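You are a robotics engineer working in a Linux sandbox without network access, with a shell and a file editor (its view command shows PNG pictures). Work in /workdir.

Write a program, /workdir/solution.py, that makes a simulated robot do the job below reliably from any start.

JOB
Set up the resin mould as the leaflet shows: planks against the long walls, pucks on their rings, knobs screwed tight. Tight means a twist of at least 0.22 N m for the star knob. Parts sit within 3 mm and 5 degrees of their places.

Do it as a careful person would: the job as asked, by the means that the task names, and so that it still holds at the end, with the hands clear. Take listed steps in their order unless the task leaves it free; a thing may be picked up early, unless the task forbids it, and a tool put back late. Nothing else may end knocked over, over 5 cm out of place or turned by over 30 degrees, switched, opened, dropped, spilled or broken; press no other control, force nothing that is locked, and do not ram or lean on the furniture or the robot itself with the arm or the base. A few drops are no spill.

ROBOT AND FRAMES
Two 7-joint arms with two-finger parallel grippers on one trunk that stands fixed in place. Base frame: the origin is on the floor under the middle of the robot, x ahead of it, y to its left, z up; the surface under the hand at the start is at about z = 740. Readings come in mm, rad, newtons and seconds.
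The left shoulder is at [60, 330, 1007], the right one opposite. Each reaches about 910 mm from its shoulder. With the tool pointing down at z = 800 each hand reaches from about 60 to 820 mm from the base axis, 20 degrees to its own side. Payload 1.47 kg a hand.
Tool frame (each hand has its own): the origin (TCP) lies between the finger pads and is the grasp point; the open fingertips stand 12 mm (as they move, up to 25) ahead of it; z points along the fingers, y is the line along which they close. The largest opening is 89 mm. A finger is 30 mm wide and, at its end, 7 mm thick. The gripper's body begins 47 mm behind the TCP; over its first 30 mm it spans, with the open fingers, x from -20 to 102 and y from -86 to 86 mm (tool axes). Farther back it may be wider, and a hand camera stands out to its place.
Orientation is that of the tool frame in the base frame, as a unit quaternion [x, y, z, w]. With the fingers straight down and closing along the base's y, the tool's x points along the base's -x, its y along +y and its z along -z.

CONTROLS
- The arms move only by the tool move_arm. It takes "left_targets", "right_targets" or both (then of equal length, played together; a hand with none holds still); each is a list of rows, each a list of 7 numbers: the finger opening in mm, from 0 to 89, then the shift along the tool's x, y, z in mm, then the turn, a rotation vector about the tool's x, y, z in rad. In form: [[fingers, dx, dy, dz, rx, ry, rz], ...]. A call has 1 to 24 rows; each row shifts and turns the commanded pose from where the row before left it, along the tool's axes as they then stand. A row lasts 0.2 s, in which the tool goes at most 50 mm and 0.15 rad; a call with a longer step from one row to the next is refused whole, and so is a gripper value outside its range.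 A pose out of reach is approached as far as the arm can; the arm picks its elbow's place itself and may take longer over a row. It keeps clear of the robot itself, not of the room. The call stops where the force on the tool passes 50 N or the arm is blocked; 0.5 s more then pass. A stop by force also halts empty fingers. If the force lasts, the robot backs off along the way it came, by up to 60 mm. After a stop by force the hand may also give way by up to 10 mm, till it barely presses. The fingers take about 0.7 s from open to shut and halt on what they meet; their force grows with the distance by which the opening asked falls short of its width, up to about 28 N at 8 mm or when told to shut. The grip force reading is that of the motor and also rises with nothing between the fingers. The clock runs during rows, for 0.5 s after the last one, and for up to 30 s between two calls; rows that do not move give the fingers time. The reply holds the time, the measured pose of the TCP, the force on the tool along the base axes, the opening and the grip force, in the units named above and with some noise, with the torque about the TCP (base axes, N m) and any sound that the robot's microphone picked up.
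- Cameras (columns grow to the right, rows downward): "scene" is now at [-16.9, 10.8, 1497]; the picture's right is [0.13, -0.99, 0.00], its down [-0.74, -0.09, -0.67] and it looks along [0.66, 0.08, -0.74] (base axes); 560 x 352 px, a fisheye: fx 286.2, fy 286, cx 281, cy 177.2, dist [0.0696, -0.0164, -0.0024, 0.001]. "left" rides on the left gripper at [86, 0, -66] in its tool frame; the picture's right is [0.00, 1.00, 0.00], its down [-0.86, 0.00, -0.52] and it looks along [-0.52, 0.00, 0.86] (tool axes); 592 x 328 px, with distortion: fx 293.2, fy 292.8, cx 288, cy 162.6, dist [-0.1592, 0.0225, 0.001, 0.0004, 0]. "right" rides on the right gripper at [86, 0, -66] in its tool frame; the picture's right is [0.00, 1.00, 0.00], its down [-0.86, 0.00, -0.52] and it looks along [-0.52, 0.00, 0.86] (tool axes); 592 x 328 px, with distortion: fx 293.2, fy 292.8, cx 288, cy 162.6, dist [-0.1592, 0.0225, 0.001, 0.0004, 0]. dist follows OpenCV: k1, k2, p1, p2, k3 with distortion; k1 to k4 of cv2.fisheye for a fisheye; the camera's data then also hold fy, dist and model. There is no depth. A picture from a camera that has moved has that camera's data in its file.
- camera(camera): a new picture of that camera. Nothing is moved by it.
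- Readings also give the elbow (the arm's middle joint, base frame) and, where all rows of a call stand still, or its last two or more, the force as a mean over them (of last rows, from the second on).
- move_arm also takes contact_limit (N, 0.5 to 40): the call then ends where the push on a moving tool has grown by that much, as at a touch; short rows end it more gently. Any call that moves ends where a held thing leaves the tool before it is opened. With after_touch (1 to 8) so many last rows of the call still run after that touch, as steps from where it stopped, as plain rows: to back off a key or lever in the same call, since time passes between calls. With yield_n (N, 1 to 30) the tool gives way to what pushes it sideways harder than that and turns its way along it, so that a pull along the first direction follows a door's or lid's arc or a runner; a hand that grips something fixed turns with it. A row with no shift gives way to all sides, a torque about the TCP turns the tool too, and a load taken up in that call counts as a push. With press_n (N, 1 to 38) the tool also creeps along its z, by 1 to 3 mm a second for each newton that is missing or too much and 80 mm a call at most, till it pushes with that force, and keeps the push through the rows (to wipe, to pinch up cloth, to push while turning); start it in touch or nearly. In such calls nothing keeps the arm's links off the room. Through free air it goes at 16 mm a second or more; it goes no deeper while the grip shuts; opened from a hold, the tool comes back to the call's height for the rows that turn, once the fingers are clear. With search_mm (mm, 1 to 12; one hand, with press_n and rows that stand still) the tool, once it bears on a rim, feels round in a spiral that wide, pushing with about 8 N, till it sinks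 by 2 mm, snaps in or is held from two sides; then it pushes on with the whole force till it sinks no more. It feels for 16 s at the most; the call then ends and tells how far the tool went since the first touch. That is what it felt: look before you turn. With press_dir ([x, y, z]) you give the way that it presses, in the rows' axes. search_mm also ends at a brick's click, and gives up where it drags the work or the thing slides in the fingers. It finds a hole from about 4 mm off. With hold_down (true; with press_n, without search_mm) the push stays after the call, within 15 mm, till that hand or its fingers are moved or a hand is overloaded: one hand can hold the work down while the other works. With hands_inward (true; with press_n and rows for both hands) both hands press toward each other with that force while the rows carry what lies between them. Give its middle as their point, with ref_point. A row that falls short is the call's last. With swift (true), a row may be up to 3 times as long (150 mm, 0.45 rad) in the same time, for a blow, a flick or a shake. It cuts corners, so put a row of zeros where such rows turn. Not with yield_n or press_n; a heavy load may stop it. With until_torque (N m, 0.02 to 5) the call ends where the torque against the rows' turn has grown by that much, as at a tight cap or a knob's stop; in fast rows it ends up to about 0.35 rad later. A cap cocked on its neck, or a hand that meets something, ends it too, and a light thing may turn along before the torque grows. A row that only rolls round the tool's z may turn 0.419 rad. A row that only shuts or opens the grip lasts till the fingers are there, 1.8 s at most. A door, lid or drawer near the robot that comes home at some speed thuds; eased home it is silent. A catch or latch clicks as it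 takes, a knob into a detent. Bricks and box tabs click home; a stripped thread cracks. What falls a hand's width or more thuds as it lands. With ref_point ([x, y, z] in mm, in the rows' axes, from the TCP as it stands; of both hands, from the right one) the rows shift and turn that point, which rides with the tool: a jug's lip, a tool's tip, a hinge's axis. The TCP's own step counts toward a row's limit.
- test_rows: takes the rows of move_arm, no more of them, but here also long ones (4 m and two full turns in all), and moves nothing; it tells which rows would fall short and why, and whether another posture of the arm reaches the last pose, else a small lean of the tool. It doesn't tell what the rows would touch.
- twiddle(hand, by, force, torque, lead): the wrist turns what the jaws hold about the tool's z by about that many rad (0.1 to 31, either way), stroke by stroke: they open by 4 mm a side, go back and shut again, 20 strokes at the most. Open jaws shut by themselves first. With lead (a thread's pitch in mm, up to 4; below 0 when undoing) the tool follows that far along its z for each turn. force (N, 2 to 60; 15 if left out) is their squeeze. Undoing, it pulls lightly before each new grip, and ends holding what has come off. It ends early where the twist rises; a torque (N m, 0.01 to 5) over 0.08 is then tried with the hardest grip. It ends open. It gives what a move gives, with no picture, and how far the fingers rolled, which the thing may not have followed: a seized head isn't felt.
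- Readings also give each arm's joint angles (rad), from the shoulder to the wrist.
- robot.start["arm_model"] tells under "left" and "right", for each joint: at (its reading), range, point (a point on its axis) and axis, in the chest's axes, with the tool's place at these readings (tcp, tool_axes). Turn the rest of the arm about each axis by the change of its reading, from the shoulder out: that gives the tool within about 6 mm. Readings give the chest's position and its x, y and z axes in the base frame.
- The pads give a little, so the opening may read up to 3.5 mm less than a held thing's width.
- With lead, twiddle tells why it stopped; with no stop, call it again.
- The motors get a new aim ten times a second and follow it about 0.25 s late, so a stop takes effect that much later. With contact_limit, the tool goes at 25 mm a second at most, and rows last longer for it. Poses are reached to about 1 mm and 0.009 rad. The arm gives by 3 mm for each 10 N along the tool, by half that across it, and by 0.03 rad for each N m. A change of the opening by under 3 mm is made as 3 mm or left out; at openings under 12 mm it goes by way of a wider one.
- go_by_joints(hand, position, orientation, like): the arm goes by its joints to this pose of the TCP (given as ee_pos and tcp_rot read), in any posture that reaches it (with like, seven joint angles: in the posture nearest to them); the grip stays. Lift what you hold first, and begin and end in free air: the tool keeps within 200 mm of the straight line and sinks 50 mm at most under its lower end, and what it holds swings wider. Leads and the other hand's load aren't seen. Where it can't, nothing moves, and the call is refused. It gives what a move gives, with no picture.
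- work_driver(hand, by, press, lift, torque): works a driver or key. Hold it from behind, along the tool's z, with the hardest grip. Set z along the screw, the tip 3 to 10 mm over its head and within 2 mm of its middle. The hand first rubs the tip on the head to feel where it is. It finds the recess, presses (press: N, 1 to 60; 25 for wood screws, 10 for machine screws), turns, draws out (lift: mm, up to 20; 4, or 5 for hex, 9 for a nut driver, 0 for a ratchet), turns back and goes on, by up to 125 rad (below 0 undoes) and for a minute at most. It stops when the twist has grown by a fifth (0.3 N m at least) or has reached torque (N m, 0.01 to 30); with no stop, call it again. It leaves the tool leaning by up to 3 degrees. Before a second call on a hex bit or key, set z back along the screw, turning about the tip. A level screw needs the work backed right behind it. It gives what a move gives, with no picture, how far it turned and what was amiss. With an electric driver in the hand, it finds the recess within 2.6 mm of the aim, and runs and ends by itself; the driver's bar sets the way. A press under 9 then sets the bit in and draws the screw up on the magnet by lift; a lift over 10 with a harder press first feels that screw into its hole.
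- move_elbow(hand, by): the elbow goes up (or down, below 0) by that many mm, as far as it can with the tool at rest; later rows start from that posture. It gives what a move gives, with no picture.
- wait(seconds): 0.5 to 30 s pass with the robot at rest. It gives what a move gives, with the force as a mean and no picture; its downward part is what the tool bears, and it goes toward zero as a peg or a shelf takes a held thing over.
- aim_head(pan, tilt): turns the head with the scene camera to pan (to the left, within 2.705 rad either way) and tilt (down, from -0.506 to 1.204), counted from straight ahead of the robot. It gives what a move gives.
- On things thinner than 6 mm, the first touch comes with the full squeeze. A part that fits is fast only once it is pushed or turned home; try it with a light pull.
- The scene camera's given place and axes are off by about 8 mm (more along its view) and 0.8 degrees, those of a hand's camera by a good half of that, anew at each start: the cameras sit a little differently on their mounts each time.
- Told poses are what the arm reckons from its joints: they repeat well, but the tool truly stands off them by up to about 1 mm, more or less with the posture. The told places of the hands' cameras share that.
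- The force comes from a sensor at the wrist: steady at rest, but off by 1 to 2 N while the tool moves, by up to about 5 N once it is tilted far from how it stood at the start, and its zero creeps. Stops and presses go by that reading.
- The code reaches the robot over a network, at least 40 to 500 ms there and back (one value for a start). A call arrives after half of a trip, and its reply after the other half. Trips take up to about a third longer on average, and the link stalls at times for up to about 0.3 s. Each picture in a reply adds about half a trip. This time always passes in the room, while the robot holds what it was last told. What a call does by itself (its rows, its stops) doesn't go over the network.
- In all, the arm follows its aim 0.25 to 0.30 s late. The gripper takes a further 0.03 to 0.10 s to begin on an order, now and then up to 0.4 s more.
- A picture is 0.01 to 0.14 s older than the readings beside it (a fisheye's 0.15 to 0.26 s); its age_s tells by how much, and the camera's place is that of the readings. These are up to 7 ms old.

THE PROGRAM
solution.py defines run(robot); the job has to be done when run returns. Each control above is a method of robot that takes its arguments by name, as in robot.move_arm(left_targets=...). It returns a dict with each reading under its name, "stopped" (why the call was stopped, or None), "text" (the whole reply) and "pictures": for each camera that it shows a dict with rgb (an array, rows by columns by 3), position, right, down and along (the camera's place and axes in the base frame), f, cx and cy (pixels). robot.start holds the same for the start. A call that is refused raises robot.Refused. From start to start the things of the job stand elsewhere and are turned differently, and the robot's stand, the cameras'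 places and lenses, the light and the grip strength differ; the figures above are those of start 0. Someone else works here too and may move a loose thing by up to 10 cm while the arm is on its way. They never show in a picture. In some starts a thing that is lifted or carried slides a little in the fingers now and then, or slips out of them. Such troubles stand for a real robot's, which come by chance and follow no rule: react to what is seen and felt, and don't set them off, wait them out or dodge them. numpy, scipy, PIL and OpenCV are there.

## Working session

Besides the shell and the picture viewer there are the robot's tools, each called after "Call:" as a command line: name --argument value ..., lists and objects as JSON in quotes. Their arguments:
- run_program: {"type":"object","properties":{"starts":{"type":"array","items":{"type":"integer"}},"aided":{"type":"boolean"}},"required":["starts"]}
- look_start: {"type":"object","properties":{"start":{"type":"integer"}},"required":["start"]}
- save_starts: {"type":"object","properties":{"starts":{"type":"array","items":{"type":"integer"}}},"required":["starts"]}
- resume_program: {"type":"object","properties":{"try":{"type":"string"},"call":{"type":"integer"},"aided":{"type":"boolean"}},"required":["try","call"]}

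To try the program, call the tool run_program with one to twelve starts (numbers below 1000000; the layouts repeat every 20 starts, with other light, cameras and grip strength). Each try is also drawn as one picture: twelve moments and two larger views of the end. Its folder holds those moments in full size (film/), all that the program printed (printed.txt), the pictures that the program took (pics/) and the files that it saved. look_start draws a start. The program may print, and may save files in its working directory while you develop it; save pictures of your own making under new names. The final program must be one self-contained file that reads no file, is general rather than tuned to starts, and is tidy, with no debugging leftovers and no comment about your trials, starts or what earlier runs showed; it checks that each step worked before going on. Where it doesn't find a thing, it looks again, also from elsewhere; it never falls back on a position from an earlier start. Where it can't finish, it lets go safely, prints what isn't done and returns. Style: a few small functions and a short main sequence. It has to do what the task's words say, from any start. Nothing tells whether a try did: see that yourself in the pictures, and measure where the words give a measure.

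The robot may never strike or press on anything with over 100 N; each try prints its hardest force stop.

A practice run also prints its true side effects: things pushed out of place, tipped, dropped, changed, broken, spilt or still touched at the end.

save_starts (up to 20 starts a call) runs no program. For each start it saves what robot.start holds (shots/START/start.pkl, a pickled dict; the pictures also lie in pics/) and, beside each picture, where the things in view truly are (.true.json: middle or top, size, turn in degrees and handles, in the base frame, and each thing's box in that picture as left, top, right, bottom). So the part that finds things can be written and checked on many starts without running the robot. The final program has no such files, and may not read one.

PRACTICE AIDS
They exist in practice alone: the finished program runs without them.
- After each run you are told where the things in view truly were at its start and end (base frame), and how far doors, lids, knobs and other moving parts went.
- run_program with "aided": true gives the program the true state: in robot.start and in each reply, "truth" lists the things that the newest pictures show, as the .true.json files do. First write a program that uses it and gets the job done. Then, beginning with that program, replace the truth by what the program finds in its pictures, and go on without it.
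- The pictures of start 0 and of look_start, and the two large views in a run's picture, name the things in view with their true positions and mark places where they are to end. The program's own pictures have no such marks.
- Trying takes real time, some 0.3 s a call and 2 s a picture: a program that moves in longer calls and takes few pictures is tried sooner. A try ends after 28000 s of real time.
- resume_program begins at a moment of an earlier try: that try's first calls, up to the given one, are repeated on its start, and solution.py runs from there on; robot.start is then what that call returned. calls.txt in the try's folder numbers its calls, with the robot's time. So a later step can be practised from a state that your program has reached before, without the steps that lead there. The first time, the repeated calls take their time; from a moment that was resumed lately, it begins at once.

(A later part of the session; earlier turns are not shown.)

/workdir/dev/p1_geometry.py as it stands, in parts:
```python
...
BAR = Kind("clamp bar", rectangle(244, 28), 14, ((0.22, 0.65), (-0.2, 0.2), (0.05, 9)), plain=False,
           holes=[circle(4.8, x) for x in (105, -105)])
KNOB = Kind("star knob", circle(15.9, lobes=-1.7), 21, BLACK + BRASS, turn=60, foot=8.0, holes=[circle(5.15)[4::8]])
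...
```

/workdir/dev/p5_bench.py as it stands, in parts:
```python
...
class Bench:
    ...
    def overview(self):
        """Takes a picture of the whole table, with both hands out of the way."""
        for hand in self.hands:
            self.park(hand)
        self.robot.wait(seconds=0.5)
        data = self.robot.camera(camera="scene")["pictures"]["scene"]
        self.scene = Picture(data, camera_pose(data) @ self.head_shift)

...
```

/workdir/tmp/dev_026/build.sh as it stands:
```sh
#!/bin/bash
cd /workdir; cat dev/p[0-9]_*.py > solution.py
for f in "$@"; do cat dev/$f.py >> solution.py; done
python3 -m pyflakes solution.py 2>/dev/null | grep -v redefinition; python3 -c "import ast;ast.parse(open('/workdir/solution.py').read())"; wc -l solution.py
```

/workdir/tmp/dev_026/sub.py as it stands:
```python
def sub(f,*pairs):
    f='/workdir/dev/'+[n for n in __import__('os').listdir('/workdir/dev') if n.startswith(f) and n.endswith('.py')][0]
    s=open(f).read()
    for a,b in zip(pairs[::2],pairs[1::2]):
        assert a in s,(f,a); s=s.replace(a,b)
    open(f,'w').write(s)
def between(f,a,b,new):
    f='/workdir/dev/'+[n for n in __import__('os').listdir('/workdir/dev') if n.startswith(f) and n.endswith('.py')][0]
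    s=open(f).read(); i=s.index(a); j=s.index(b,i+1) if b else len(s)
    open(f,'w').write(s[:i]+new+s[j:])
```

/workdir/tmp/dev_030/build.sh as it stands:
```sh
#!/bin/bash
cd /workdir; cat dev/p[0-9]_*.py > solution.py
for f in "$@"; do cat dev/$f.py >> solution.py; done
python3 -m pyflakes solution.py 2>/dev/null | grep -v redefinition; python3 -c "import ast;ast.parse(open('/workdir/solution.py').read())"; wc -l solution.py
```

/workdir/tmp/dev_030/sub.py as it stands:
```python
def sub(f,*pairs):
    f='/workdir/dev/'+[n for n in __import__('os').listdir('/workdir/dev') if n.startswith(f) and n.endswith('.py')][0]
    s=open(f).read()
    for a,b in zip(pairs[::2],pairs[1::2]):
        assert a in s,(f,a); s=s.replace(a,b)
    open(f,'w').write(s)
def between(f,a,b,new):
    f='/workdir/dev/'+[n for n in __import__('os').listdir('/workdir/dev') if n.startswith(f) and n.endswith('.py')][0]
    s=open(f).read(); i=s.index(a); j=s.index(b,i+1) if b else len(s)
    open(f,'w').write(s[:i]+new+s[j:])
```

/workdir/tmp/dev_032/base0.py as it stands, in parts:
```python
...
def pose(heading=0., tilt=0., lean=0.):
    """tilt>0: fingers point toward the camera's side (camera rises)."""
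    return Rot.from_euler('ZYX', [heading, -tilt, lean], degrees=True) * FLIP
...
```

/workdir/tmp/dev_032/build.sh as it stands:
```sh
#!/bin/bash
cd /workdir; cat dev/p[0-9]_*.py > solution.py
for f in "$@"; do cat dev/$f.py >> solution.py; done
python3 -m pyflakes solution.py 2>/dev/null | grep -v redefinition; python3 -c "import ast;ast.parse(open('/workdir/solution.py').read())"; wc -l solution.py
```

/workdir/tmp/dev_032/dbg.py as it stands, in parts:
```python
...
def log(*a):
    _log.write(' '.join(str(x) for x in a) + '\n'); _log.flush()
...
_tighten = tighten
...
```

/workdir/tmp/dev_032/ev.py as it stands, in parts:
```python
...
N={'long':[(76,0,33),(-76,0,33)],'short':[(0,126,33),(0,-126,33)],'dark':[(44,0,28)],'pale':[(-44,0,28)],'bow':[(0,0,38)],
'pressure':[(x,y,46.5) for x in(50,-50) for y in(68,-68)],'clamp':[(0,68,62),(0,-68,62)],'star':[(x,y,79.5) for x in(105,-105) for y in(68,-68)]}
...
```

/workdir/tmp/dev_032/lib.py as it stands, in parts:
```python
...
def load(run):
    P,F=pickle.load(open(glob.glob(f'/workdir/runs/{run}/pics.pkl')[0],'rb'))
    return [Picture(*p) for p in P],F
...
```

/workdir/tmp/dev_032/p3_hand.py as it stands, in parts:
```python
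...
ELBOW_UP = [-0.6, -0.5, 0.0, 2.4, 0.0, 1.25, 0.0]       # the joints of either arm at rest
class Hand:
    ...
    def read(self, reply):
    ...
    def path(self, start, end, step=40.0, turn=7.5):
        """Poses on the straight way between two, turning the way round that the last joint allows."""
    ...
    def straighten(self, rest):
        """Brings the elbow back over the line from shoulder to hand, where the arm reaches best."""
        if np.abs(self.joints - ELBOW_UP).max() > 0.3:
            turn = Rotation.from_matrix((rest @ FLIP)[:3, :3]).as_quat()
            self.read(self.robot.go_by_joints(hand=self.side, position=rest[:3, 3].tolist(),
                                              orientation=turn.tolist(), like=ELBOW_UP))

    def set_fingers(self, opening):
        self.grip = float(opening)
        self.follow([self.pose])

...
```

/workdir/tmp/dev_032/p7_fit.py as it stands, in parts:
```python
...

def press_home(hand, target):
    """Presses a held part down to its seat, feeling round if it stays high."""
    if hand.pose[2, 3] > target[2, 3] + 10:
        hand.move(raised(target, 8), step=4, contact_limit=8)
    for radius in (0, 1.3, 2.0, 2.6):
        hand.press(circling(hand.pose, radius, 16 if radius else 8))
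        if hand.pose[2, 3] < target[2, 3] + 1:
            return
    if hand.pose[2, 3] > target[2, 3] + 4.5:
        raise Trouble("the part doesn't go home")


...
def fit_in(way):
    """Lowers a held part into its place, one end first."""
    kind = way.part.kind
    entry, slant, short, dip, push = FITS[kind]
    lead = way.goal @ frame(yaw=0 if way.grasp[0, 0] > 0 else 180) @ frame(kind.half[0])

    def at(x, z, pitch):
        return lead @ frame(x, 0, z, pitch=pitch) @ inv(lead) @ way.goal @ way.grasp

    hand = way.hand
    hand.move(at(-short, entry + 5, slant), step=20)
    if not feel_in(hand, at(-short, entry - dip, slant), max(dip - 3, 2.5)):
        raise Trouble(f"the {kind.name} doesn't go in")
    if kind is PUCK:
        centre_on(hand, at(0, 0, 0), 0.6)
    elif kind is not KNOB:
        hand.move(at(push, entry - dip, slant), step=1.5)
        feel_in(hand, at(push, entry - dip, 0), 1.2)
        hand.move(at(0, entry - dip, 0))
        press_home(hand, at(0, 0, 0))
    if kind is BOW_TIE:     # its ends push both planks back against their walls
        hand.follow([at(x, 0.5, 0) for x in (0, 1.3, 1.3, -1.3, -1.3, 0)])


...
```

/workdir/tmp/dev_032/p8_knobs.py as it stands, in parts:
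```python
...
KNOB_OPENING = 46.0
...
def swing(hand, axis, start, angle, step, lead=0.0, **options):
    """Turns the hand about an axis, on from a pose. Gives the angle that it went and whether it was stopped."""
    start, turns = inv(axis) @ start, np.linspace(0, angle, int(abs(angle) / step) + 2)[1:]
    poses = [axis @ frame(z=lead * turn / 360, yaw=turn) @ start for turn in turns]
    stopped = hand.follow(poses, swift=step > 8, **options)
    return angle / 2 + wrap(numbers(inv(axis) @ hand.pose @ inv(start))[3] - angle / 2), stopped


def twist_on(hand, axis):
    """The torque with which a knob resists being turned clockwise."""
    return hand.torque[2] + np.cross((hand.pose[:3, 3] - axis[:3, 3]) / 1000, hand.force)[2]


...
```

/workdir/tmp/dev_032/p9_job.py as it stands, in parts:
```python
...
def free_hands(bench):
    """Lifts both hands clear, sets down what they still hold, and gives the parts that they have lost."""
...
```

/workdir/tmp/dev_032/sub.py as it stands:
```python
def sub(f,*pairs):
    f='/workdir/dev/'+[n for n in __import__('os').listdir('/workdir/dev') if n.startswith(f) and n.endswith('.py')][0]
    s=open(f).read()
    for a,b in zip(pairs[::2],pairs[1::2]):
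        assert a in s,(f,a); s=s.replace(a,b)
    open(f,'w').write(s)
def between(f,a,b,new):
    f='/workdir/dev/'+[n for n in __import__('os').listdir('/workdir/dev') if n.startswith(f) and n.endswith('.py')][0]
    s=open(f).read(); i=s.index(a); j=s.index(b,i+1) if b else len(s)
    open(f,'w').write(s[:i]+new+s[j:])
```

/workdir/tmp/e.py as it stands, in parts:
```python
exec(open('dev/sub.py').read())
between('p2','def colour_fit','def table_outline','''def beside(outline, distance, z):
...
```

```bash
cd /workdir; grep -n "puck doesn't go in" -B22 -A10 runs/033_start175/log.txt | cut -c1-190; for s in 178 181; do grep -n "knob doesn't go in" -B14 runs/033_start$s/log.txt | cut -c1-190; done
```

```text
300-  way left cost 6.9 grasp [ -7.7   0.   30.9   0.  -20.    0. ] goal [50. 68. 38. -0.  0. -0.] slack 37 43 40 True
301-  304 l 12 [-79.4 182.5 127.9  65.9 -20.   -0. ] err [ 0.2  1.2  0.8 -0.2 -0.2  0.1] F [0.3 0.2 0. ] T [-2.  4.  3.] w 39.9  
302-  307 l 2 [-125.1  202.9  127.9   65.9  -20.    -0. ] err [-1.1 -0.9 -0.2 -0.2 -0.2  0.1] F [0.2 0.6 0. ] T [-10.   2.   2.] w 39.9  
303-   refine 57 puck [-122.   209.2   -0.    -1.7] moved [-0.1 -0.6 -7.6] 0.93
304-  way left cost 5.7 grasp [ -7.7   0.   30.9   0.  -20.    0. ] goal [50. 68. 38. -0.  0. -0.] slack 38 43 40 True
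305-  310 l 19 [-123.7  216.7  127.9  -76.7  -20.     0. ] err [ 0.6 -0.4 -0.7  0.3 -0.2  0. ] F [0.5 0.3 0. ] T [-3.  7. -2.] w 39.9  
306-  311 l 2 [-123.7  216.7   58.9  -76.7  -20.     0. ] err [-1.  -0.2 -0.5  0.  -0.2 -0.5] F [0.7 0.3 0.1] T [-2.  9. -3.] w 39.9  
307-  312 l 6 [-123.7  216.7   30.9  -76.7  -20.     0. ] err [ 0.6  0.6  0.9 -0.2 -0.3  0.2] F [1.  0.5 0. ] T [-6. 13. -5.] w 39.9  
308-  313 l 1 [-123.1  217.3   31.8  -76.9  -20.3    0.2] err [-0.1 -0.4 -0.3 -0.   0.6 -0. ] F [ 0.6  0.1 -0.1] T [-2.  8. -3.] w 27.7  
309-  314 l 5 [-123.7  216.8  128.5  -76.7  -19.7    0. ] err [-1.2  1.5 -0.4  0.3 -0.5  0.2] F [ 0.7  0.3 -0.1] T [-3. 10. -3.] w 27.7  
310-  315 l 11 [ 42.3  68.  128.5  -0.  -19.7   0. ] err [ 0.1 -1.2 -0.3 -0.4  0.1  0.5] F [ 0.5  0.4 -0.4] T [-5.  5. -1.] w 27.7  
311-   align 58 puck [ 0.3 -0.2  0.1 -0.  -0.   0. ] 0.73 
312-   align 58 puck [ 1.3 -0.2  5.5 -0.  -0.7  0. ] 0.94 
313-   base 58 [-0.1 -0.2  0.1] 0.78 0.78 True
314-  318 l 3 [ 41.4  68.3  73.1   0.  -19.   -0. ] err [ 0.2 -0.3 -0.4  0.3 -0.  -0.1] F [-1.1  1.6  4.6] T [ 0.  6. -1.] w 27.7  
315-  319 l 2 [ 41.4  68.3  68.1   0.  -19.   -0. ] err [-0.3 -0.6  4.6  0.2 -0.1 -0.2] F [0.7 0.3 0.3] T [0. 8. 1.] w 27.7 stopped in row 2 (left ha 
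316-  320 l 17 [ 41.4  68.3  71.5   0.2 -19.1  -0.2] err [-0.1 -0.4  1.2 -0.1  0.   0. ] F [0.9 0.1 2.5] T [-3.  5.  0.] w 27.7  
317-  321 l 2 [ 41.4  68.3  68.1   0.  -19.   -0. ] err [-0.4 -0.1  4.7  0.1 -0.  -0.2] F [0.3 0.5 1.3] T [-2.  4.  0.] w 27.7 stopped in row 2 (left ha 
318-  322 l 17 [ 41.4  68.3  71.6   0.1 -19.   -0.2] err [ 0.7 -0.1  1.2  0.  -0.  -0.1] F [ 1.1 -0.5  2.6] T [-3.  8.  0.] w 27.7  
319-  323 l 2 [ 41.4  68.3  68.1   0.  -19.   -0. ] err [ 0.5  0.   4.7  0.1 -0.  -0.2] F [0.6 0.2 1.2] T [-2.  5.  0.] w 27.7 stopped in row 2 (left ha 
320-  324 l 17 [ 41.4  68.3  71.6   0.1 -19.   -0.2] err [ 0.6 -1.6  1.1 -0.1 -0.1 -0.1] F [ 0.9 -0.7  3.7] T [-4.  0. -1.] w 27.7  
321-  325 l 2 [ 41.4  68.3  68.1   0.  -19.   -0. ] err [ 0.1 -0.8  4.8 -0.3  0.1  0. ] F [0.4 1.  1.5] T [-7.  5. -1.] w 27.7 stopped in row 2 (left ha 
322:TROUBLE the puck doesn't go in
323-DO recover
324-  327 r 1 [-295.3 -558.9  260.5  -29.3    0.3    0.1] err [ 0.  0.  0.  0. -0.  0.] F [ 0.  -0.5  0.1] T [ 6.  0. -2.] w 24.8  
325-  329 l 4 [ 42.2  67.8 137.   -0.3 -18.9  -0. ] err [-0.3  0.2 -0.4  0.   0.1 -0. ] F [ 0.4  0.1 -0.6] T [0. 3. 2.] w 27.7  
326-DO put_aside
327-  330 l 11 [-123.3  218.   127.1  -76.7  -19.    -0. ] err [ 0.  -1.   0.6  0.1  0.2 -0.1] F [ 0.7  0.2 -0.4] T [-4.  9. -3.] w 27.7  
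328-  331 l 4 [-123.3  218.    50.1  -76.7  -19.    -0. ] err [ 0.3 -0.2 -0.2 -0.  -0.   0.2] F [ 0.7  0.1 -0.4] T [-3.  9. -3.] w 27.7  
329-  332 l 10 [-123.3  218.    26.1  -76.7  -19.    -0. ] err [ 0.3  0.8  9.2 -0.  -0.   0.2] F [ 0.7 -0.1  0.2] T [ 0.  9. -2.] w 27.7 stopped in row 8 (left ha 
330-  333 l 1 [-123.   218.8   35.3  -76.8  -19.     0.2] err [-0.   0.1 -0.   0.   0.   0. ] F [ 0.7  0.1 -0.1] T [-1.  9. -2.] w 34.3  
331-  334 l 5 [-123.3  218.   127.1  -76.7  -19.    -0. ] err [-0.5 -0.2 -0.3  0.1  0.1 -0.2] F [0.6 0.5 0.1] T [-5.  8. -3.] w 34.3  
332-  335 l 16 [-401.2  475.   260.    40.9   -0.    -0. ] err [-0.1 -0.2 -0.8 -0.2 -0.2 -0.3] F [0.3 0.3 0. ] T [-4.  3.  1.] w 34.3  
682-  641 r 5 [-164.2 -325.4   51.8 -139.1  -24.5    3.3] err [-0.4 -0.2  0.1  0.   0.   0. ] F [ 1.8  0.8 -0.4] T [-15.  24.  -3.] w 32.1  
683-  642 r 5 [-164.4 -325.2  144.5 -138.9  -24.6    3.1] err [-0.   0.3  0.2 -0.2  0.   0.2] F [ 1.9  1.  -0.4] T [-17.  26.  -3.] w 32.1  
684-  643 r 11 [-111.2  -57.2  145.6  -60.   -29.9    0. ] err [-0.8  0.7  1.   0.   0.5  0.4] F [ 0.5 -0.4 -0.8] T [ 4.  2. -3.] w 32.1  
685-   align 99 star knob [ 2.2 -0.4 -0.1  0.   0.   0.1] 0.48 
686-   align 99 star knob [ 1.3 -0.5  1.6  0.   1.3  0.2] 0.63 
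687-   base 99 [ 0.2 -0.7 -0. ] 0.87 0.87 True
688-  646 r 2 [-112.   -55.   120.7  -60.   -29.9   -0.1] err [ 0.2 -0.6  0.1  0.1 -0.1 -0.1] F [ 0.4 -0.3 -1. ] T [ 1.  1. -3.] w 32.1  
689-  647 r 5 [-112.   -55.   110.7  -60.   -29.9   -0.1] err [ 0.5 -0.5  7.3  0.1 -0.1 -0.1] F [ 0.2 -0.7 -0.7] T [ 3.  0. -3.] w 32.1 stopped in row 4 (right h 
690-  648 r 17 [-112.   -55.   116.8  -59.8  -30.    -0.2] err [ 0.4 -0.3  1.1 -0.1 -0.2 -0. ] F [ 0.1 -3.1  3.4] T [-4. -4. -3.] w 32.1  
691-  649 r 3 [-112.   -55.   110.7  -60.   -29.9   -0.1] err [ 0.4 -0.4  7.2  0.1 -0.1 -0.1] F [ 0.9 -1.   0.1] T [ 2.  1. -3.] w 32.1 stopped in row 2 (right h 
692-  650 r 17 [-112.   -55.   116.7  -59.8  -30.    -0.2] err [ 0.4 -0.3  1.1 -0.1 -0.2 -0. ] F [ 0.4 -3.2  3.2] T [-5. -2. -5.] w 32.1  
693-  651 r 3 [-112.   -55.   110.7  -60.   -29.9   -0.1] err [ 0.4 -0.4  7.1  0.  -0.2 -0.1] F [ 1.1 -1.3 -0.1] T [ 2. -1. -3.] w 32.1 stopped in row 2 (right h 
694-  652 r 17 [-112.   -55.   116.6  -59.9  -30.1   -0.2] err [ 0.4 -0.4  1.2 -0.3  0.1  0.2] F [ 1.8 -3.3  2. ] T [-7. -7. -4.] w 32.1  
695-  653 r 3 [-112.   -55.   110.7  -60.   -29.9   -0.1] err [ 0.3 -0.3  7.  -0.3 -0.2  0. ] F [ 0.5 -2.9  0.8] T [-7.  1. -5.] w 32.1 stopped in row 2 (right h 
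696:TROUBLE the star knob doesn't go in
477-  473 r 1 [-159.  -385.2   34.6  110.5  -30.     0. ] err [-0.   0.2  0.2  0.   0.   0. ] F [ 0.8 -1.1 -0.1] T [21.  8.  4.] w 31.8  
478-  474 r 5 [-159.5 -385.1  131.8  110.6  -30.    -0. ] err [-0.4  0.5 -0.5 -0.1  0.   0. ] F [ 0.3 -1.4 -0.7] T [25.  3. -1.] w 31.8  
479-  475 r 13 [ 96.1  60.6 145.8  40.  -30.    0. ] err [ 1.4 -0.5 -1.4  0.2 -0.  -0.2] F [ 1.5 -1.9 -0.6] T [27. 16. 18.] w 31.8  
480-   align 90 star knob [ 3.  -0.3 -0.2  0.   0.1  0.1] 0.61 
481-   align 90 star knob [ 2.2 -0.4  1.9 -0.   1.7  0.1] 0.78 
482-   base 90 [-0.3  0.6 -0.1] 0.84 0.84 True
483-  478 r 2 [ 93.4  58.8 122.5  40.1 -31.7  -0.1] err [ 0.2 -0.7  1.  -0.4  0.2  0.1] F [ 1.  -0.9 -0.7] T [16. 10. 12.] w 31.8  
484-  479 r 5 [ 93.4  58.8 112.5  40.1 -31.7  -0.1] err [ 0.8  0.8  8.1 -0.4  0.   0.2] F [ 1.3 -1.1 -0.4] T [18. 16. 15.] w 31.8 stopped in row 4 (right h 
485-  480 r 17 [ 93.4  58.8 119.4  39.7 -31.7   0.1] err [-0.6 -0.5 -0.1  0.1  0.  -0. ] F [ 2.3  1.5 -0.5] T [23.  5. 13.] w 31.8  
486-  481 r 3 [ 93.4  58.8 112.5  40.1 -31.7  -0.1] err [-0.2 -0.3  4.9 -0.4  0.2  0.1] F [1.6 0.3 0.3] T [13. 14. 12.] w 31.8 stopped in row 3 (right h 
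487-  482 r 17 [ 93.4  58.8 116.2  39.7 -31.6  -0. ] err [-0.6 -0.1  1.2  0.  -0.1 -0. ] F [ 1.9 -0.8  2.1] T [16.  9. 14.] w 31.8  
488-  483 r 2 [ 93.4  58.8 112.5  40.1 -31.7  -0.1] err [-0.7 -0.1  4.9 -0.1 -0.  -0.2] F [ 2.1 -0.2  0.8] T [12. 11. 10.] w 31.8 stopped in row 2 (right h 
489-  484 r 17 [ 93.4  58.8 116.2  40.  -31.7  -0.3] err [-0.3 -0.3  1.2 -0.   0.1  0.2] F [1.1 0.  1.8] T [16.  9. 13.] w 31.8  
490-  485 r 2 [ 93.4  58.8 112.5  40.1 -31.7  -0.1] err [-0.4 -0.3  4.9 -0.1 -0.  -0.2] F [2.  0.1 0.6] T [19.  9. 14.] w 31.8 stopped in row 2 (right h 
491:TROUBLE the star knob doesn't go in
```

```bash
cd /workdir; cat dev/ev.py; awk '/^STEP 10 /{f=1} /^STEP 11 /{f=0} f' runs/033_start179/log.txt | cut -c1-190; awk '/^STEP 12 /{f=1} /^STEP 13 /{f=0} f' runs/033_start179/log.txt | cut -c1-190 | tail -18
```

```text
import sys,glob,pickle,numpy as np
N={'long':[(76,0,33),(-76,0,33)],'short':[(0,126,33),(0,-126,33)],'dark':[(44,0,28)],'pale':[(-44,0,28)],'bow':[(0,0,38)],
'pressure':[(x,y,46.5) for x in(50,-50) for y in(68,-68)],'clamp':[(0,68,62),(0,-68,62)],'star':[(x,y,79.5) for x in(105,-105) for y in(68,-68)]}
def ev(L):
    L=[t for t in L if t['name'].split()[0] in N]
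    c=np.mean([t['centre'][:2] for t in L if 'wall' in t['name']],0); a=np.radians(-6)
    for it in range(4):
        R=np.array([[np.cos(a),-np.sin(a)],[np.sin(a),np.cos(a)]]); A=[];B=[];out=[]
        for t in L:
            k=t['name'].split()[0]; p=(np.array(t['centre'][:2])-c)@R; q=min(N[k],key=lambda q:np.hypot(*(p-q[:2])))
            e=np.r_[p-q[:2],t['centre'][2]-740-q[2]]; out.append((k,q,e,t))
            if k in('long','short','star') and np.linalg.norm(e)<8: A+=[[1,0,-q[1]],[0,1,q[0]]];B+=list(e[:2])
        d=np.linalg.lstsq(np.array(A,float),np.array(B),rcond=None)[0]; c=c+R@d[:2]; a+=d[2]
    return 'n=%d base %.0f,%.0f,%.1f '%(len(L),*c,np.degrees(a))+' '.join('%s%s:%s%s'%(k[:5],q[:2],np.round(e,1).tolist(),' tilt%d'%t['tilt'] if t['tilt']>1 else '') for k,q,e,t in out if np.linalg.norm(e)>1.5 or t['tilt']>1).replace(', ',',')
if __name__=='__main__':
  for f in sorted(glob.glob(f'/workdir/runs/{sys.argv[1]}*/truth.pkl')):
    T=pickle.load(open(f,'rb'))
    try: print(f.split('/')[3],ev(T[-1][1])[:400])
    except Exception as e: print(f,e)
STEP 10 puck [-50.  68.] call 359 base [ 591.2 -145.3   -5.9]
  360 r 12 [-211.4 -398.5  260.   -29.1   -0.     0. ] err [-0.1  0.8  2.3 -0.2  0.2 -0.2] F [-0.1 -0.2  0.4] T [ 5. -5.  1.] w 34.4  
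TRUE pressure puck [633.0, -217.0, 786.0] -126.0 tilt 0 rel [ 49. -67.  46.]
  way left cost 5.3 grasp [ 0.   0.  27.3  0.   0.   0. ] goal [-50.  68.  38.   0.   0.   0.] slack 50 84 40 True
  363 l 17 [-242.7   -1.   124.3  -39.1   -0.     0. ] err [-2.3 -1.4 -0.7 -0.3  0.   0. ] F [-0.1  0.5  0. ] T [-6.  0. -2.] w 40.0  
  366 l 2 [-211.2   37.8  124.3  -39.1   -0.     0. ] err [-0.1 -0.2  0.4  0.1  0.2 -0.4] F [-0.1  0.1  0.4] T [-2. -1. -1.] w 40.0  
   refine 69 puck [-213.3  -18.2   -0.    -0.7] moved [ 1.2  1.5 -6.6] 0.96
   refine 69 puck [-210.3   39.5   -0.     0.6] moved [ 1.   1.6 -5.3] 0.99
  way left cost 3.2 grasp [ 0.   0.  27.3  0.   0.   0. ] goal [-50.  68.  38.   0.   0.   0.] slack 50 84 40 True
  369 l 1 [-210.3   39.5  124.3  -44.4    0.     0. ] err [ 0.5  0.5 -0.8  0.3  0.2  0.3] F [-0.5  0.4  0.1] T [-4. -7. -1.] w 40.0  
  370 l 2 [-210.3   39.5   55.3  -44.4    0.     0. ] err [ 0.3 -0.7  1.  -0.3 -0.1  0. ] F [-0.1 -0.1  0.5] T [ 1.  0. -1.] w 40.0  
  371 l 6 [-210.3   39.5   27.3  -44.4    0.     0. ] err [-0.4  0.4 -0.3  0.3 -0.   0. ] F [-0.2  0.2  0. ] T [-2. -3. -1.] w 40.0  
  372 l 1 [-210.7   39.9   27.   -44.2    0.     0. ] err [ 0.  -0.1 -0.  -0.  -0.1  0. ] F [-0.3  0.3  0. ] T [-4. -5. -1.] w 28.0  
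  373 l 5 [-210.6   39.8  124.   -44.4   -0.1    0. ] err [ 0.   0.1  0.9 -0.2 -0.2 -0. ] F [-0.1  0.2 -0.1] T [-2. -2. -1.] w 28.0  
  374 l 6 [-50.4  68.  124.    0.   -0.1  -0. ] err [ 0.  -0.2 -0.8  0.  -0.   0. ] F [-0.4  0.2  0.3] T [ 0. -4. -1.] w 28.0  
   align 70 puck [-0.1 -0.1 -0.   0.  -0.  -0. ] 0.86 
   align 70 puck [-0.3 -0.1  3.7 -0.  -0.2 -0. ] 0.88 
   base 70 [0.1 1.3 0.2] 0.71 0.71 True
  377 l 3 [-50.4  68.1  70.   -0.   -0.1   0. ] err [-0.4 -0.1 -0.2 -0.1  0.1 -0. ] F [-0.4  0.4  0.1] T [-6. -7. -1.] w 28.0  
  378 l 2 [-50.4  68.1  65.   -0.   -0.1   0. ] err [-0.2  0.6  0.2  0.3 -0.  -0. ] F [-0.5  0.4  0.3] T [-5. -7.  0.] w 28.0  
  379 l 1 [-50.4  68.1  65.2   0.3  -0.1   0. ] err [ 1.1 -0.3  0.1  0.   0.1 -0. ] F [-0.1  0.2  0. ] T [-2. -1.  0.] w 28.0  
  380 l 1 [-50.4  68.1  65.3   0.3  -0.    0. ] err [-0.6 -0.3 -0.2  0.  -0.1 -0.1] F [ 0.   0.2 -0.1] T [-1.  0.  0.] w 28.0  
  381 l 1 [-50.4  68.1  65.1   0.3  -0.1  -0.1] err [ 0.5  0.9 -0.1 -0.   0.1 -0. ] F [0.  0.1 0.3] T [-1.  1. -1.] w 28.0  
  382 l 1 [-50.4  68.1  65.    0.3  -0.   -0.1] err [-0.5 -0.2  0.1 -0.  -0.1  0.1] F [0.  0.1 0.6] T [ 1. -1. -1.] w 27.6  
  383 l 1 [-50.9  67.8  65.1   0.3  -0.1   0. ] err [0.1 0.1 0.  0.  0.  0. ] F [-0.2  0.2  0.5] T [-1. -3. -1.] w 34.4  
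  384 l 3 [-50.4  68.1 124.   -0.   -0.1   0. ] err [-0.  -0.7  0.4 -0.1 -0.1  0.2] F [0.  0.4 0.4] T [-4.  1. -1.] w 34.4  
   base 71 [-0.2  0.1  0.1] 0.77 0.77 True
   align 71 puck [-0.2 -0.2  0.2 -0.  -0.  -0. ] 0.76 
check puck [-0.2 -0.2  0.2 -0.  -0.  -0. ] 0.76
   align 80 clamp bar [-0.7 -0.4 -0.   0.1 -0.1  0.1] 0.73 
   align 80 clamp bar [ 0.1 -0.   0.6 -0.2 -2.5  0. ] 0.9 
   base 80 [ 1.1  0.2 -0.1] 0.71 0.71 True
  428 r 1 [ 34.7  68.4 116.3  -0.1   1.9  -0.1] err [-0.  -0.5  0.2 -0.2  0.1 -0.1] F [-0.5 -0.3 -2.2] T [  5. -19.   1.] w 28.0  
  429 r 5 [ 34.7  68.4 106.3  -0.1   1.9  -0.1] err [-0.2  0.2  0.3 -0.1  0.1 -0.1] F [-1.1 -0.6 -1.9] T [  3. -18.   3.] w 28.0  
  430 r 1 [ 34.7  68.4 106.3  -0.1   1.9  -0.1] err [-0.2  0.2  0.3 -0.1  0.1 -0.1] F [-1.1 -0.6 -2.4] T [  1. -17.   5.] w 28.0  
  431 r 4 [ 33.7  68.4 103.3  -0.1  -0.1  -0.1] err [-0.1  0.2 -1.3  0.2 -0.1  0.1] F [-1.9 -0.3 -2.7] T [  5. -21.   3.] w 28.0  
  432 r 1 [ 33.7  68.4 103.3  -0.1  -0.1  -0.1] err [-0.5 -0.   0.6  0.2 -0.2  0.1] F [-3.3  0.3 -3.2] T [  3. -25.  -2.] w 28.0  
  433 r 4 [33.7 68.4 90.3 -0.1 -0.1 -0.1] err [0.2 0.4 0.9 0.  0.2 0.2] F [-3.3  0.4 -1.3] T [ 7.  4. -4.] w 28.0  
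  434 r 9 [33.8 68.8 91.2 -0.   0.1  0.1] err [ 0.4 -0.1 -5.7  0.1  0.6 -0.1] F [-4.3 -0.9  2.5] T [ 8. 37. 10.] w 28.0  
  435 r 17 [34.2 68.8 85.5  0.1  0.7 -0. ] err [ 0.1 -0.9 -1.2 -0.2  0.1 -0.2] F [-2.3  0.1  3.1] T [11. 33.  0.] w 28.0  
  436 r 17 [34.3 67.9 84.3 -0.1  0.8 -0.3] err [ 0.   0.  -0.3  0.1 -0.  -0.1] F [-2.6 -1.3  2.6] T [ 8. 33. 13.] w 28.0  
  437 r 17 [34.3 67.9 84.  -0.   0.8 -0.4] err [ 0.1 -0.4 -0.2  0.1  0.   0. ] F [-2.7 -1.5  2.5] T [ 6. 33. 17.] w 28.0  
  438 r 1 [34.5 67.5 83.8  0.1  0.8 -0.4] err [-0.  -0.   0.2 -0.   0.1 -0. ] F [-0.3 -0.3  0.4] T [ 4. -8.  1.] w 34.4  
  439 r 3 [ 33.7  68.4 124.3  -0.1  -0.1  -0.1] err [-0.4  0.5 -1.5 -0.2 -0.6  0.2] F [-0.3 -0.5  0.5] T [ 7. -8.  0.] w 34.4  
   base 81 [ 0.2  0.2 -0. ] 0.68 0.68 True
   align 81 clamp bar [ 0.7 -0.9 -0.2  0.   0.1  0. ] 0.95 
check clamp bar [ 0.7 -0.9 -0.2  0.   0.1  0. ] 0.95
```

```bash
cd /workdir; cat > tmp/t3.py <<'E'
import re,glob,pickle,numpy as np,sys
sys.path.insert(0,'dev')
from ev import N
np.set_printoptions(precision=1,suppress=True,linewidth=200)
def errs(L):
    L=[t for t in L if t['name'].split()[0] in N]
    W=[t for t in L if 'wall' in t['name']]
    if len(W)<4: return {}
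    c=np.mean([t['centre'][:2] for t in W],0); a=np.radians(-6)
    for it in range(4):
        R=np.array([[np.cos(a),-np.sin(a)],[np.sin(a),np.cos(a)]]); A=[];B=[];out={}
        for t in L:
            k=t['name'].split()[0]; p=(np.array(t['centre'][:2])-c)@R; q=min(N[k],key=lambda q:np.hypot(*(p-q[:2])))
            e=np.r_[p-q[:2],t['centre'][2]-740-q[2]]
            if np.linalg.norm(e)<8:
                out[k,q[:2]]=e
                if k in('long','short','star'): A+=[[1,0,-q[1]],[0,1,q[0]]];B+=list(e[:2])
        d=np.linalg.lstsq(np.array(A,float),np.array(B),rcond=None)[0]; c=c+R@d[:2]; a+=d[2]
    return out
rows=[]
for run in sorted(glob.glob('runs/029_*')+glob.glob('runs/03[0-9]_*')):
    try: T=pickle.load(open(run+'/truth.pkl','rb')); P=open(run+'/log.txt').read()
    except Exception: continue
    E=[(n,errs(t)) for n,t in T]
    steps=re.split(r'\nSTEP ',P)
    for st,y in ((12,68),(13,-68)):
        S=[s for s in steps if s.startswith('%d '%st)]
        if not S: continue
        s=S[-1]; circ=len(re.findall(r'\n  \d+ [lr] 17 ',s))
        pics=[int(x) for x in re.findall(r'align (\d+) clamp',s)]
        if not pics: continue
        first=int(re.findall(r'(?:refine|align) (\d+)',S[0])[0]) if re.findall(r'(?:refine|align) (\d+)',S[0]) else pics[0]
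        for x in (50,-50):
            k=('pressure',(x,y))
            bef=[e[k] for n,e in E if n<=first and k in e]; aft=[e[k] for n,e in E if n>pics[-1] and k in e]
            if bef and aft: rows.append((run[5:],x,y,circ,np.hypot(*np.mean(bef[-3:],0)[:2]),np.hypot(*np.mean(aft[:2],0)[:2]),np.hypot(*np.mean(aft[-4:],0)[:2]),np.mean(bef[-3:],0)[:2],np.mean(aft[-4:],0)[:2]))
A=np.array([r[3:7] for r in rows])
for c in np.unique(A[:,0]):
    s=A[:,0]==c; print('circles',c,'n',s.sum(),'mean',A[s,1:].mean(0),'max',A[s,1:].max(0))
for r in sorted(rows,key=lambda r:-r[6])[:16]: print(*r[:4],np.array(r[4:7]),*r[7:])
E
python3 tmp/t3.py
```

```text
Traceback (most recent call last):
  File "/workdir/tmp/t3.py", line 24, in <module>
    E=[(n,errs(t)) for n,t in T]
          ~~~~^^^
  File "/workdir/tmp/t3.py", line 18, in errs
    d=np.linalg.lstsq(np.array(A,float),np.array(B),rcond=None)[0]; c=c+R@d[:2]; a+=d[2]
      ~~~~~~~~~~~~~~~^^^^^^^^^^^^^^^^^^^^^^^^^^^^^^^^^^^^^^^^^^
numpy.linalg.LinAlgError: 1-dimensional array given. Array must be two-dimensional
```

```bash
cd /workdir; sed -i 's/^        d=np.linalg.lstsq/        if len(A)<6: return {}\n        d=np.linalg.lstsq/' tmp/t3.py; python3 tmp/t3.py
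```

```text
circles 0.0 n 166 mean [0.9 0.9 0.8] max [2.1 2.4 2.8]
circles 1.0 n 34 mean [0.8 0.8 0.7] max [1.6 1.7 1.4]
circles 2.0 n 6 mean [1.2 1.2 1.2] max [1.9 1.9 2.1]
circles 3.0 n 2 mean [1.1 1.6 1.6] max [1.3 2.4 2.8]
033_start179 -50 68 3 [1.3 2.4 2.8] [-1.3 -0.1] [-1.7 -2.2]
030_start82 -50 68 0 [1.  1.  2.8] [0.9 0.3] [ 2.4 -1.4]
031_start101 50 -68 2 [1.9 1.9 2.1] [-1.5  1.1] [-0.7  2. ]
033_start175 50 -68 0 [0.9 0.6 2.1] [-0.7  0.5] [0.9 1.9]
033_start175 -50 -68 0 [0.8 1.4 2. ] [0.7 0.3] [1.3 1.5]
032_start163 50 -68 0 [0.9 1.9 1.9] [0.2 0.9] [-0.1  1.9]
033_start181 -50 68 0 [1.8 2.1 1.9] [-1.8 -0.1] [-1.3 -1.4]
031_start82 -50 68 0 [1.3 0.3 1.8] [-1.3 -0.2] [ 0.8 -1.6]
030_start87 -50 68 0 [1.2 2.2 1.8] [-1.2 -0.2] [-1.8 -0.5]
033_start177 50 -68 0 [2.1 2.1 1.7] [-0.5  2.1] [-0.6  1.6]
031_start122 50 -68 0 [1.2 1.2 1.7] [0.1 1.2] [1.2 1.2]
032_start173 -50 -68 0 [1.8 1.8 1.6] [-1.8  0. ] [-1.6  0.3]
032_start164 -50 68 0 [1.4 1.6 1.6] [-1.3 -0.3] [-1.6 -0.2]
030_start82 -50 -68 0 [0.5 0.5 1.5] [-0.   0.5] [1.2 0.9]
029_start72 50 -68 0 [0.7 1.2 1.5] [-0.7 -0.3] [-1.5  0.1]
033_start177 -50 68 0 [1.5 2.4 1.5] [-1.3  0.8] [-1.5  0.3]
```

```bash
cd /workdir; cat >> tmp/t3.py <<'E'
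print()
for x in (50,-50):
  for y in (68,-68):
    b=np.array([r[7] for r in rows if r[1:3]==(x,y)]); a=np.array([r[8] for r in rows if r[1:3]==(x,y)])
    print(x,y,len(b),'before',b.mean(0),b.std(0),'after',a.mean(0),a.std(0),'shift',(a-b).mean(0),(a-b).std(0))
E
python3 tmp/t3.py | tail -4; awk '/^STEP 1[3-9] /{f=1} f' runs/033_start175/log.txt | grep -n "STEP\|TRUE\|check\|turned\|TROUB" | cut -c1-120 | grep -v turned | head -40
```

```text
50 68 52 before [-0.3  0. ] [0.5 0.6] after [-0. -0.] [0.6 0.6] shift [ 0.2 -0. ] [0.5 0.6]
50 -68 52 before [-0.6  0.1] [0.5 0.6] after [-0.2  0.5] [0.5 0.6] shift [0.4 0.4] [0.6 0.5]
-50 68 52 before [-0.6  0.1] [0.6 0.6] after [-0.3 -0.2] [0.8 0.6] shift [ 0.3 -0.3] [0.6 0.6]
-50 -68 52 before [-0.8  0.1] [0.5 0.5] after [-0.5  0.2] [0.7 0.5] shift [0.4 0.1] [0.6 0.4]
1:STEP 13 clamp bar [  0. -68.] call 462 base [690.2   6.4  -6. ]
3:TRUE clamp bar [698.0, 73.0, 802.0] -6.0 tilt 0 rel [ 1. 67. 62.]
15:TROUBLE the clamp bar slipped out
20:TRUE star knob [524.0, -255.0, 750.0] -62.0 tilt 0 rel [-138. -277.   10.]
27:STEP 13 clamp bar [  0. -68.] call 491 base [690.2   6.5  -6. ]
56:check clamp bar [ 0.3  0.4 -0.3  0.1  0.1 -0. ] 0.96
57:STEP 14 star knob [105.  68.] call 520 base [691.    5.9  -6. ]
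59:TRUE clamp bar [684.0, -62.0, 802.0] -6.0 tilt 0 rel [  0. -68.  62.]
269:check star knob [ 1.  -0.1  0.1 -0.2  0.  -0. ] 0.43
270:STEP 15 star knob [105. -68.] call 689 base [689.7   6.2  -5.8]
272:TRUE star knob [801.0, 63.0, 819.0] -146.0 tilt 0 rel [105.  68.  79.]
481:check star knob [-0.4  0.8  0.1  0.1  0.  -0. ] 0.57
482:STEP 16 star knob [-105.   68.] call 867 base [687.9   4.7  -6.7]
484:TRUE long mould wall [764.0, -4.0, 773.0] 83.0 tilt 0 rel [77.  0. 33.]
485:TRUE short mould wall [674.0, -120.0, 773.0] -7.0 tilt 0 rel [   1. -125.   33.]
486:TRUE star knob [784.0, -74.0, 819.0] 14.0 tilt 0 rel [105. -67.  79.]
556:check star knob [-1.   0.1  0.1  0.5 -0.1 -0. ] 0.77
557:STEP 17 star knob [-105.  -68.] call 930 base [687.9   4.5  -6.8]
628:check star knob [-0.2 -0.3  0.   0.9 -0.1 -0. ] 0.77
638:STEP 18 tighten [105.   68.  -20.3] call 1001 base [688.    5.9  -6.6]
684:STEP 19 tighten [105. -68.  20.] call 1044 base [687.4   6.   -6.7]
724:STEP 20 tighten [-105.    68.   -79.7] call 1082 base [687.8   5.7  -6.7]
738:STEP 21 tighten [-105.  -68.  -79.] call 1097 base [687.4   6.1  -6.6]
795:TRUE clamp bar [680.0, -61.0, 802.0] -7.0 tilt 0 rel [  0. -68.  62.]
796:TRUE dark oak plank [731.0, 1.0, 768.0] 83.0 tilt 0 rel [44. -0. 28.]
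797:TRUE star knob [575.0, -49.0, 819.0] -64.0 tilt 0 rel [-105.  -68.   79.]
798:TRUE star knob [591.0, 86.0, 819.0] -12.0 tilt 0 rel [-105.   68.   79.]
```

```bash
cd /workdir; grep -l EXC runs/0[23]*/printed.txt | tail; cat > tmp/t1.py <<'E'
exec(open('dev/sub.py').read())
sub('p7','''def press_home(hand, target):
    """Presses a held part down to its seat, feeling round if it stays high."""''','''def press_home(hand, target, short):
    """Presses a held part down to its seat, feeling round till it is little short of that."""''',
"        if hand.pose[2, 3] < target[2, 3] + 1:\n","        if hand.pose[2, 3] < target[2, 3] + short:\n",
"        press_home(hand, at(0, 0, 0))\n","        press_home(hand, at(0, 0, 0), 4 if kind is BAR else 1)      # a bar that rubs on the pucks would shift them\n")
sub('p3',"""            self.read(self.robot.go_by_joints(hand=self.side, position=rest[:3, 3].tolist(),
                                              orientation=turn.tolist(), like=ELBOW_UP))
""","""            with suppress(self.robot.Refused):
                self.read(self.robot.go_by_joints(hand=self.side, position=rest[:3, 3].tolist(),
                                                  orientation=turn.tolist(), like=ELBOW_UP))
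""")
E
python3 tmp/t1.py; cat > dev/xtight.py <<'E'


def EXPERIMENT(bench):
    """Re-grips each knob and logs twist against angle."""
    global stroke
    def stroke(hand, axis, angle, step):
        zero = twist_on(hand, axis); hand.set_fingers(0); out = []; total = 0
        for _ in range(25):
            total += swing(hand, axis, hand.pose, -1.2, 2)[0]; out.append((round(float(-total), 1), round(float(twist_on(hand, axis) - zero), 2)))
            if out[-1][1] > 0.3: break
        hand.set_fingers(KNOB_OPENING); log('RETEST', out); return -total, True
    for knob in [p for p in bench.base.fitted if p.kind is KNOB]:
        _tighten(bench, knob)
    free_hands(bench); bench.overview()
E
dev/build.sh dbg xtight; awk 'length>120' dev/p*.py
```

```text
runs/020_start15/printed.txt
runs/020_start2/printed.txt
runs/020_start9/printed.txt
runs/021_start11/printed.txt
runs/021_start19/printed.txt
runs/022_start16/printed.txt
1674 solution.py
```

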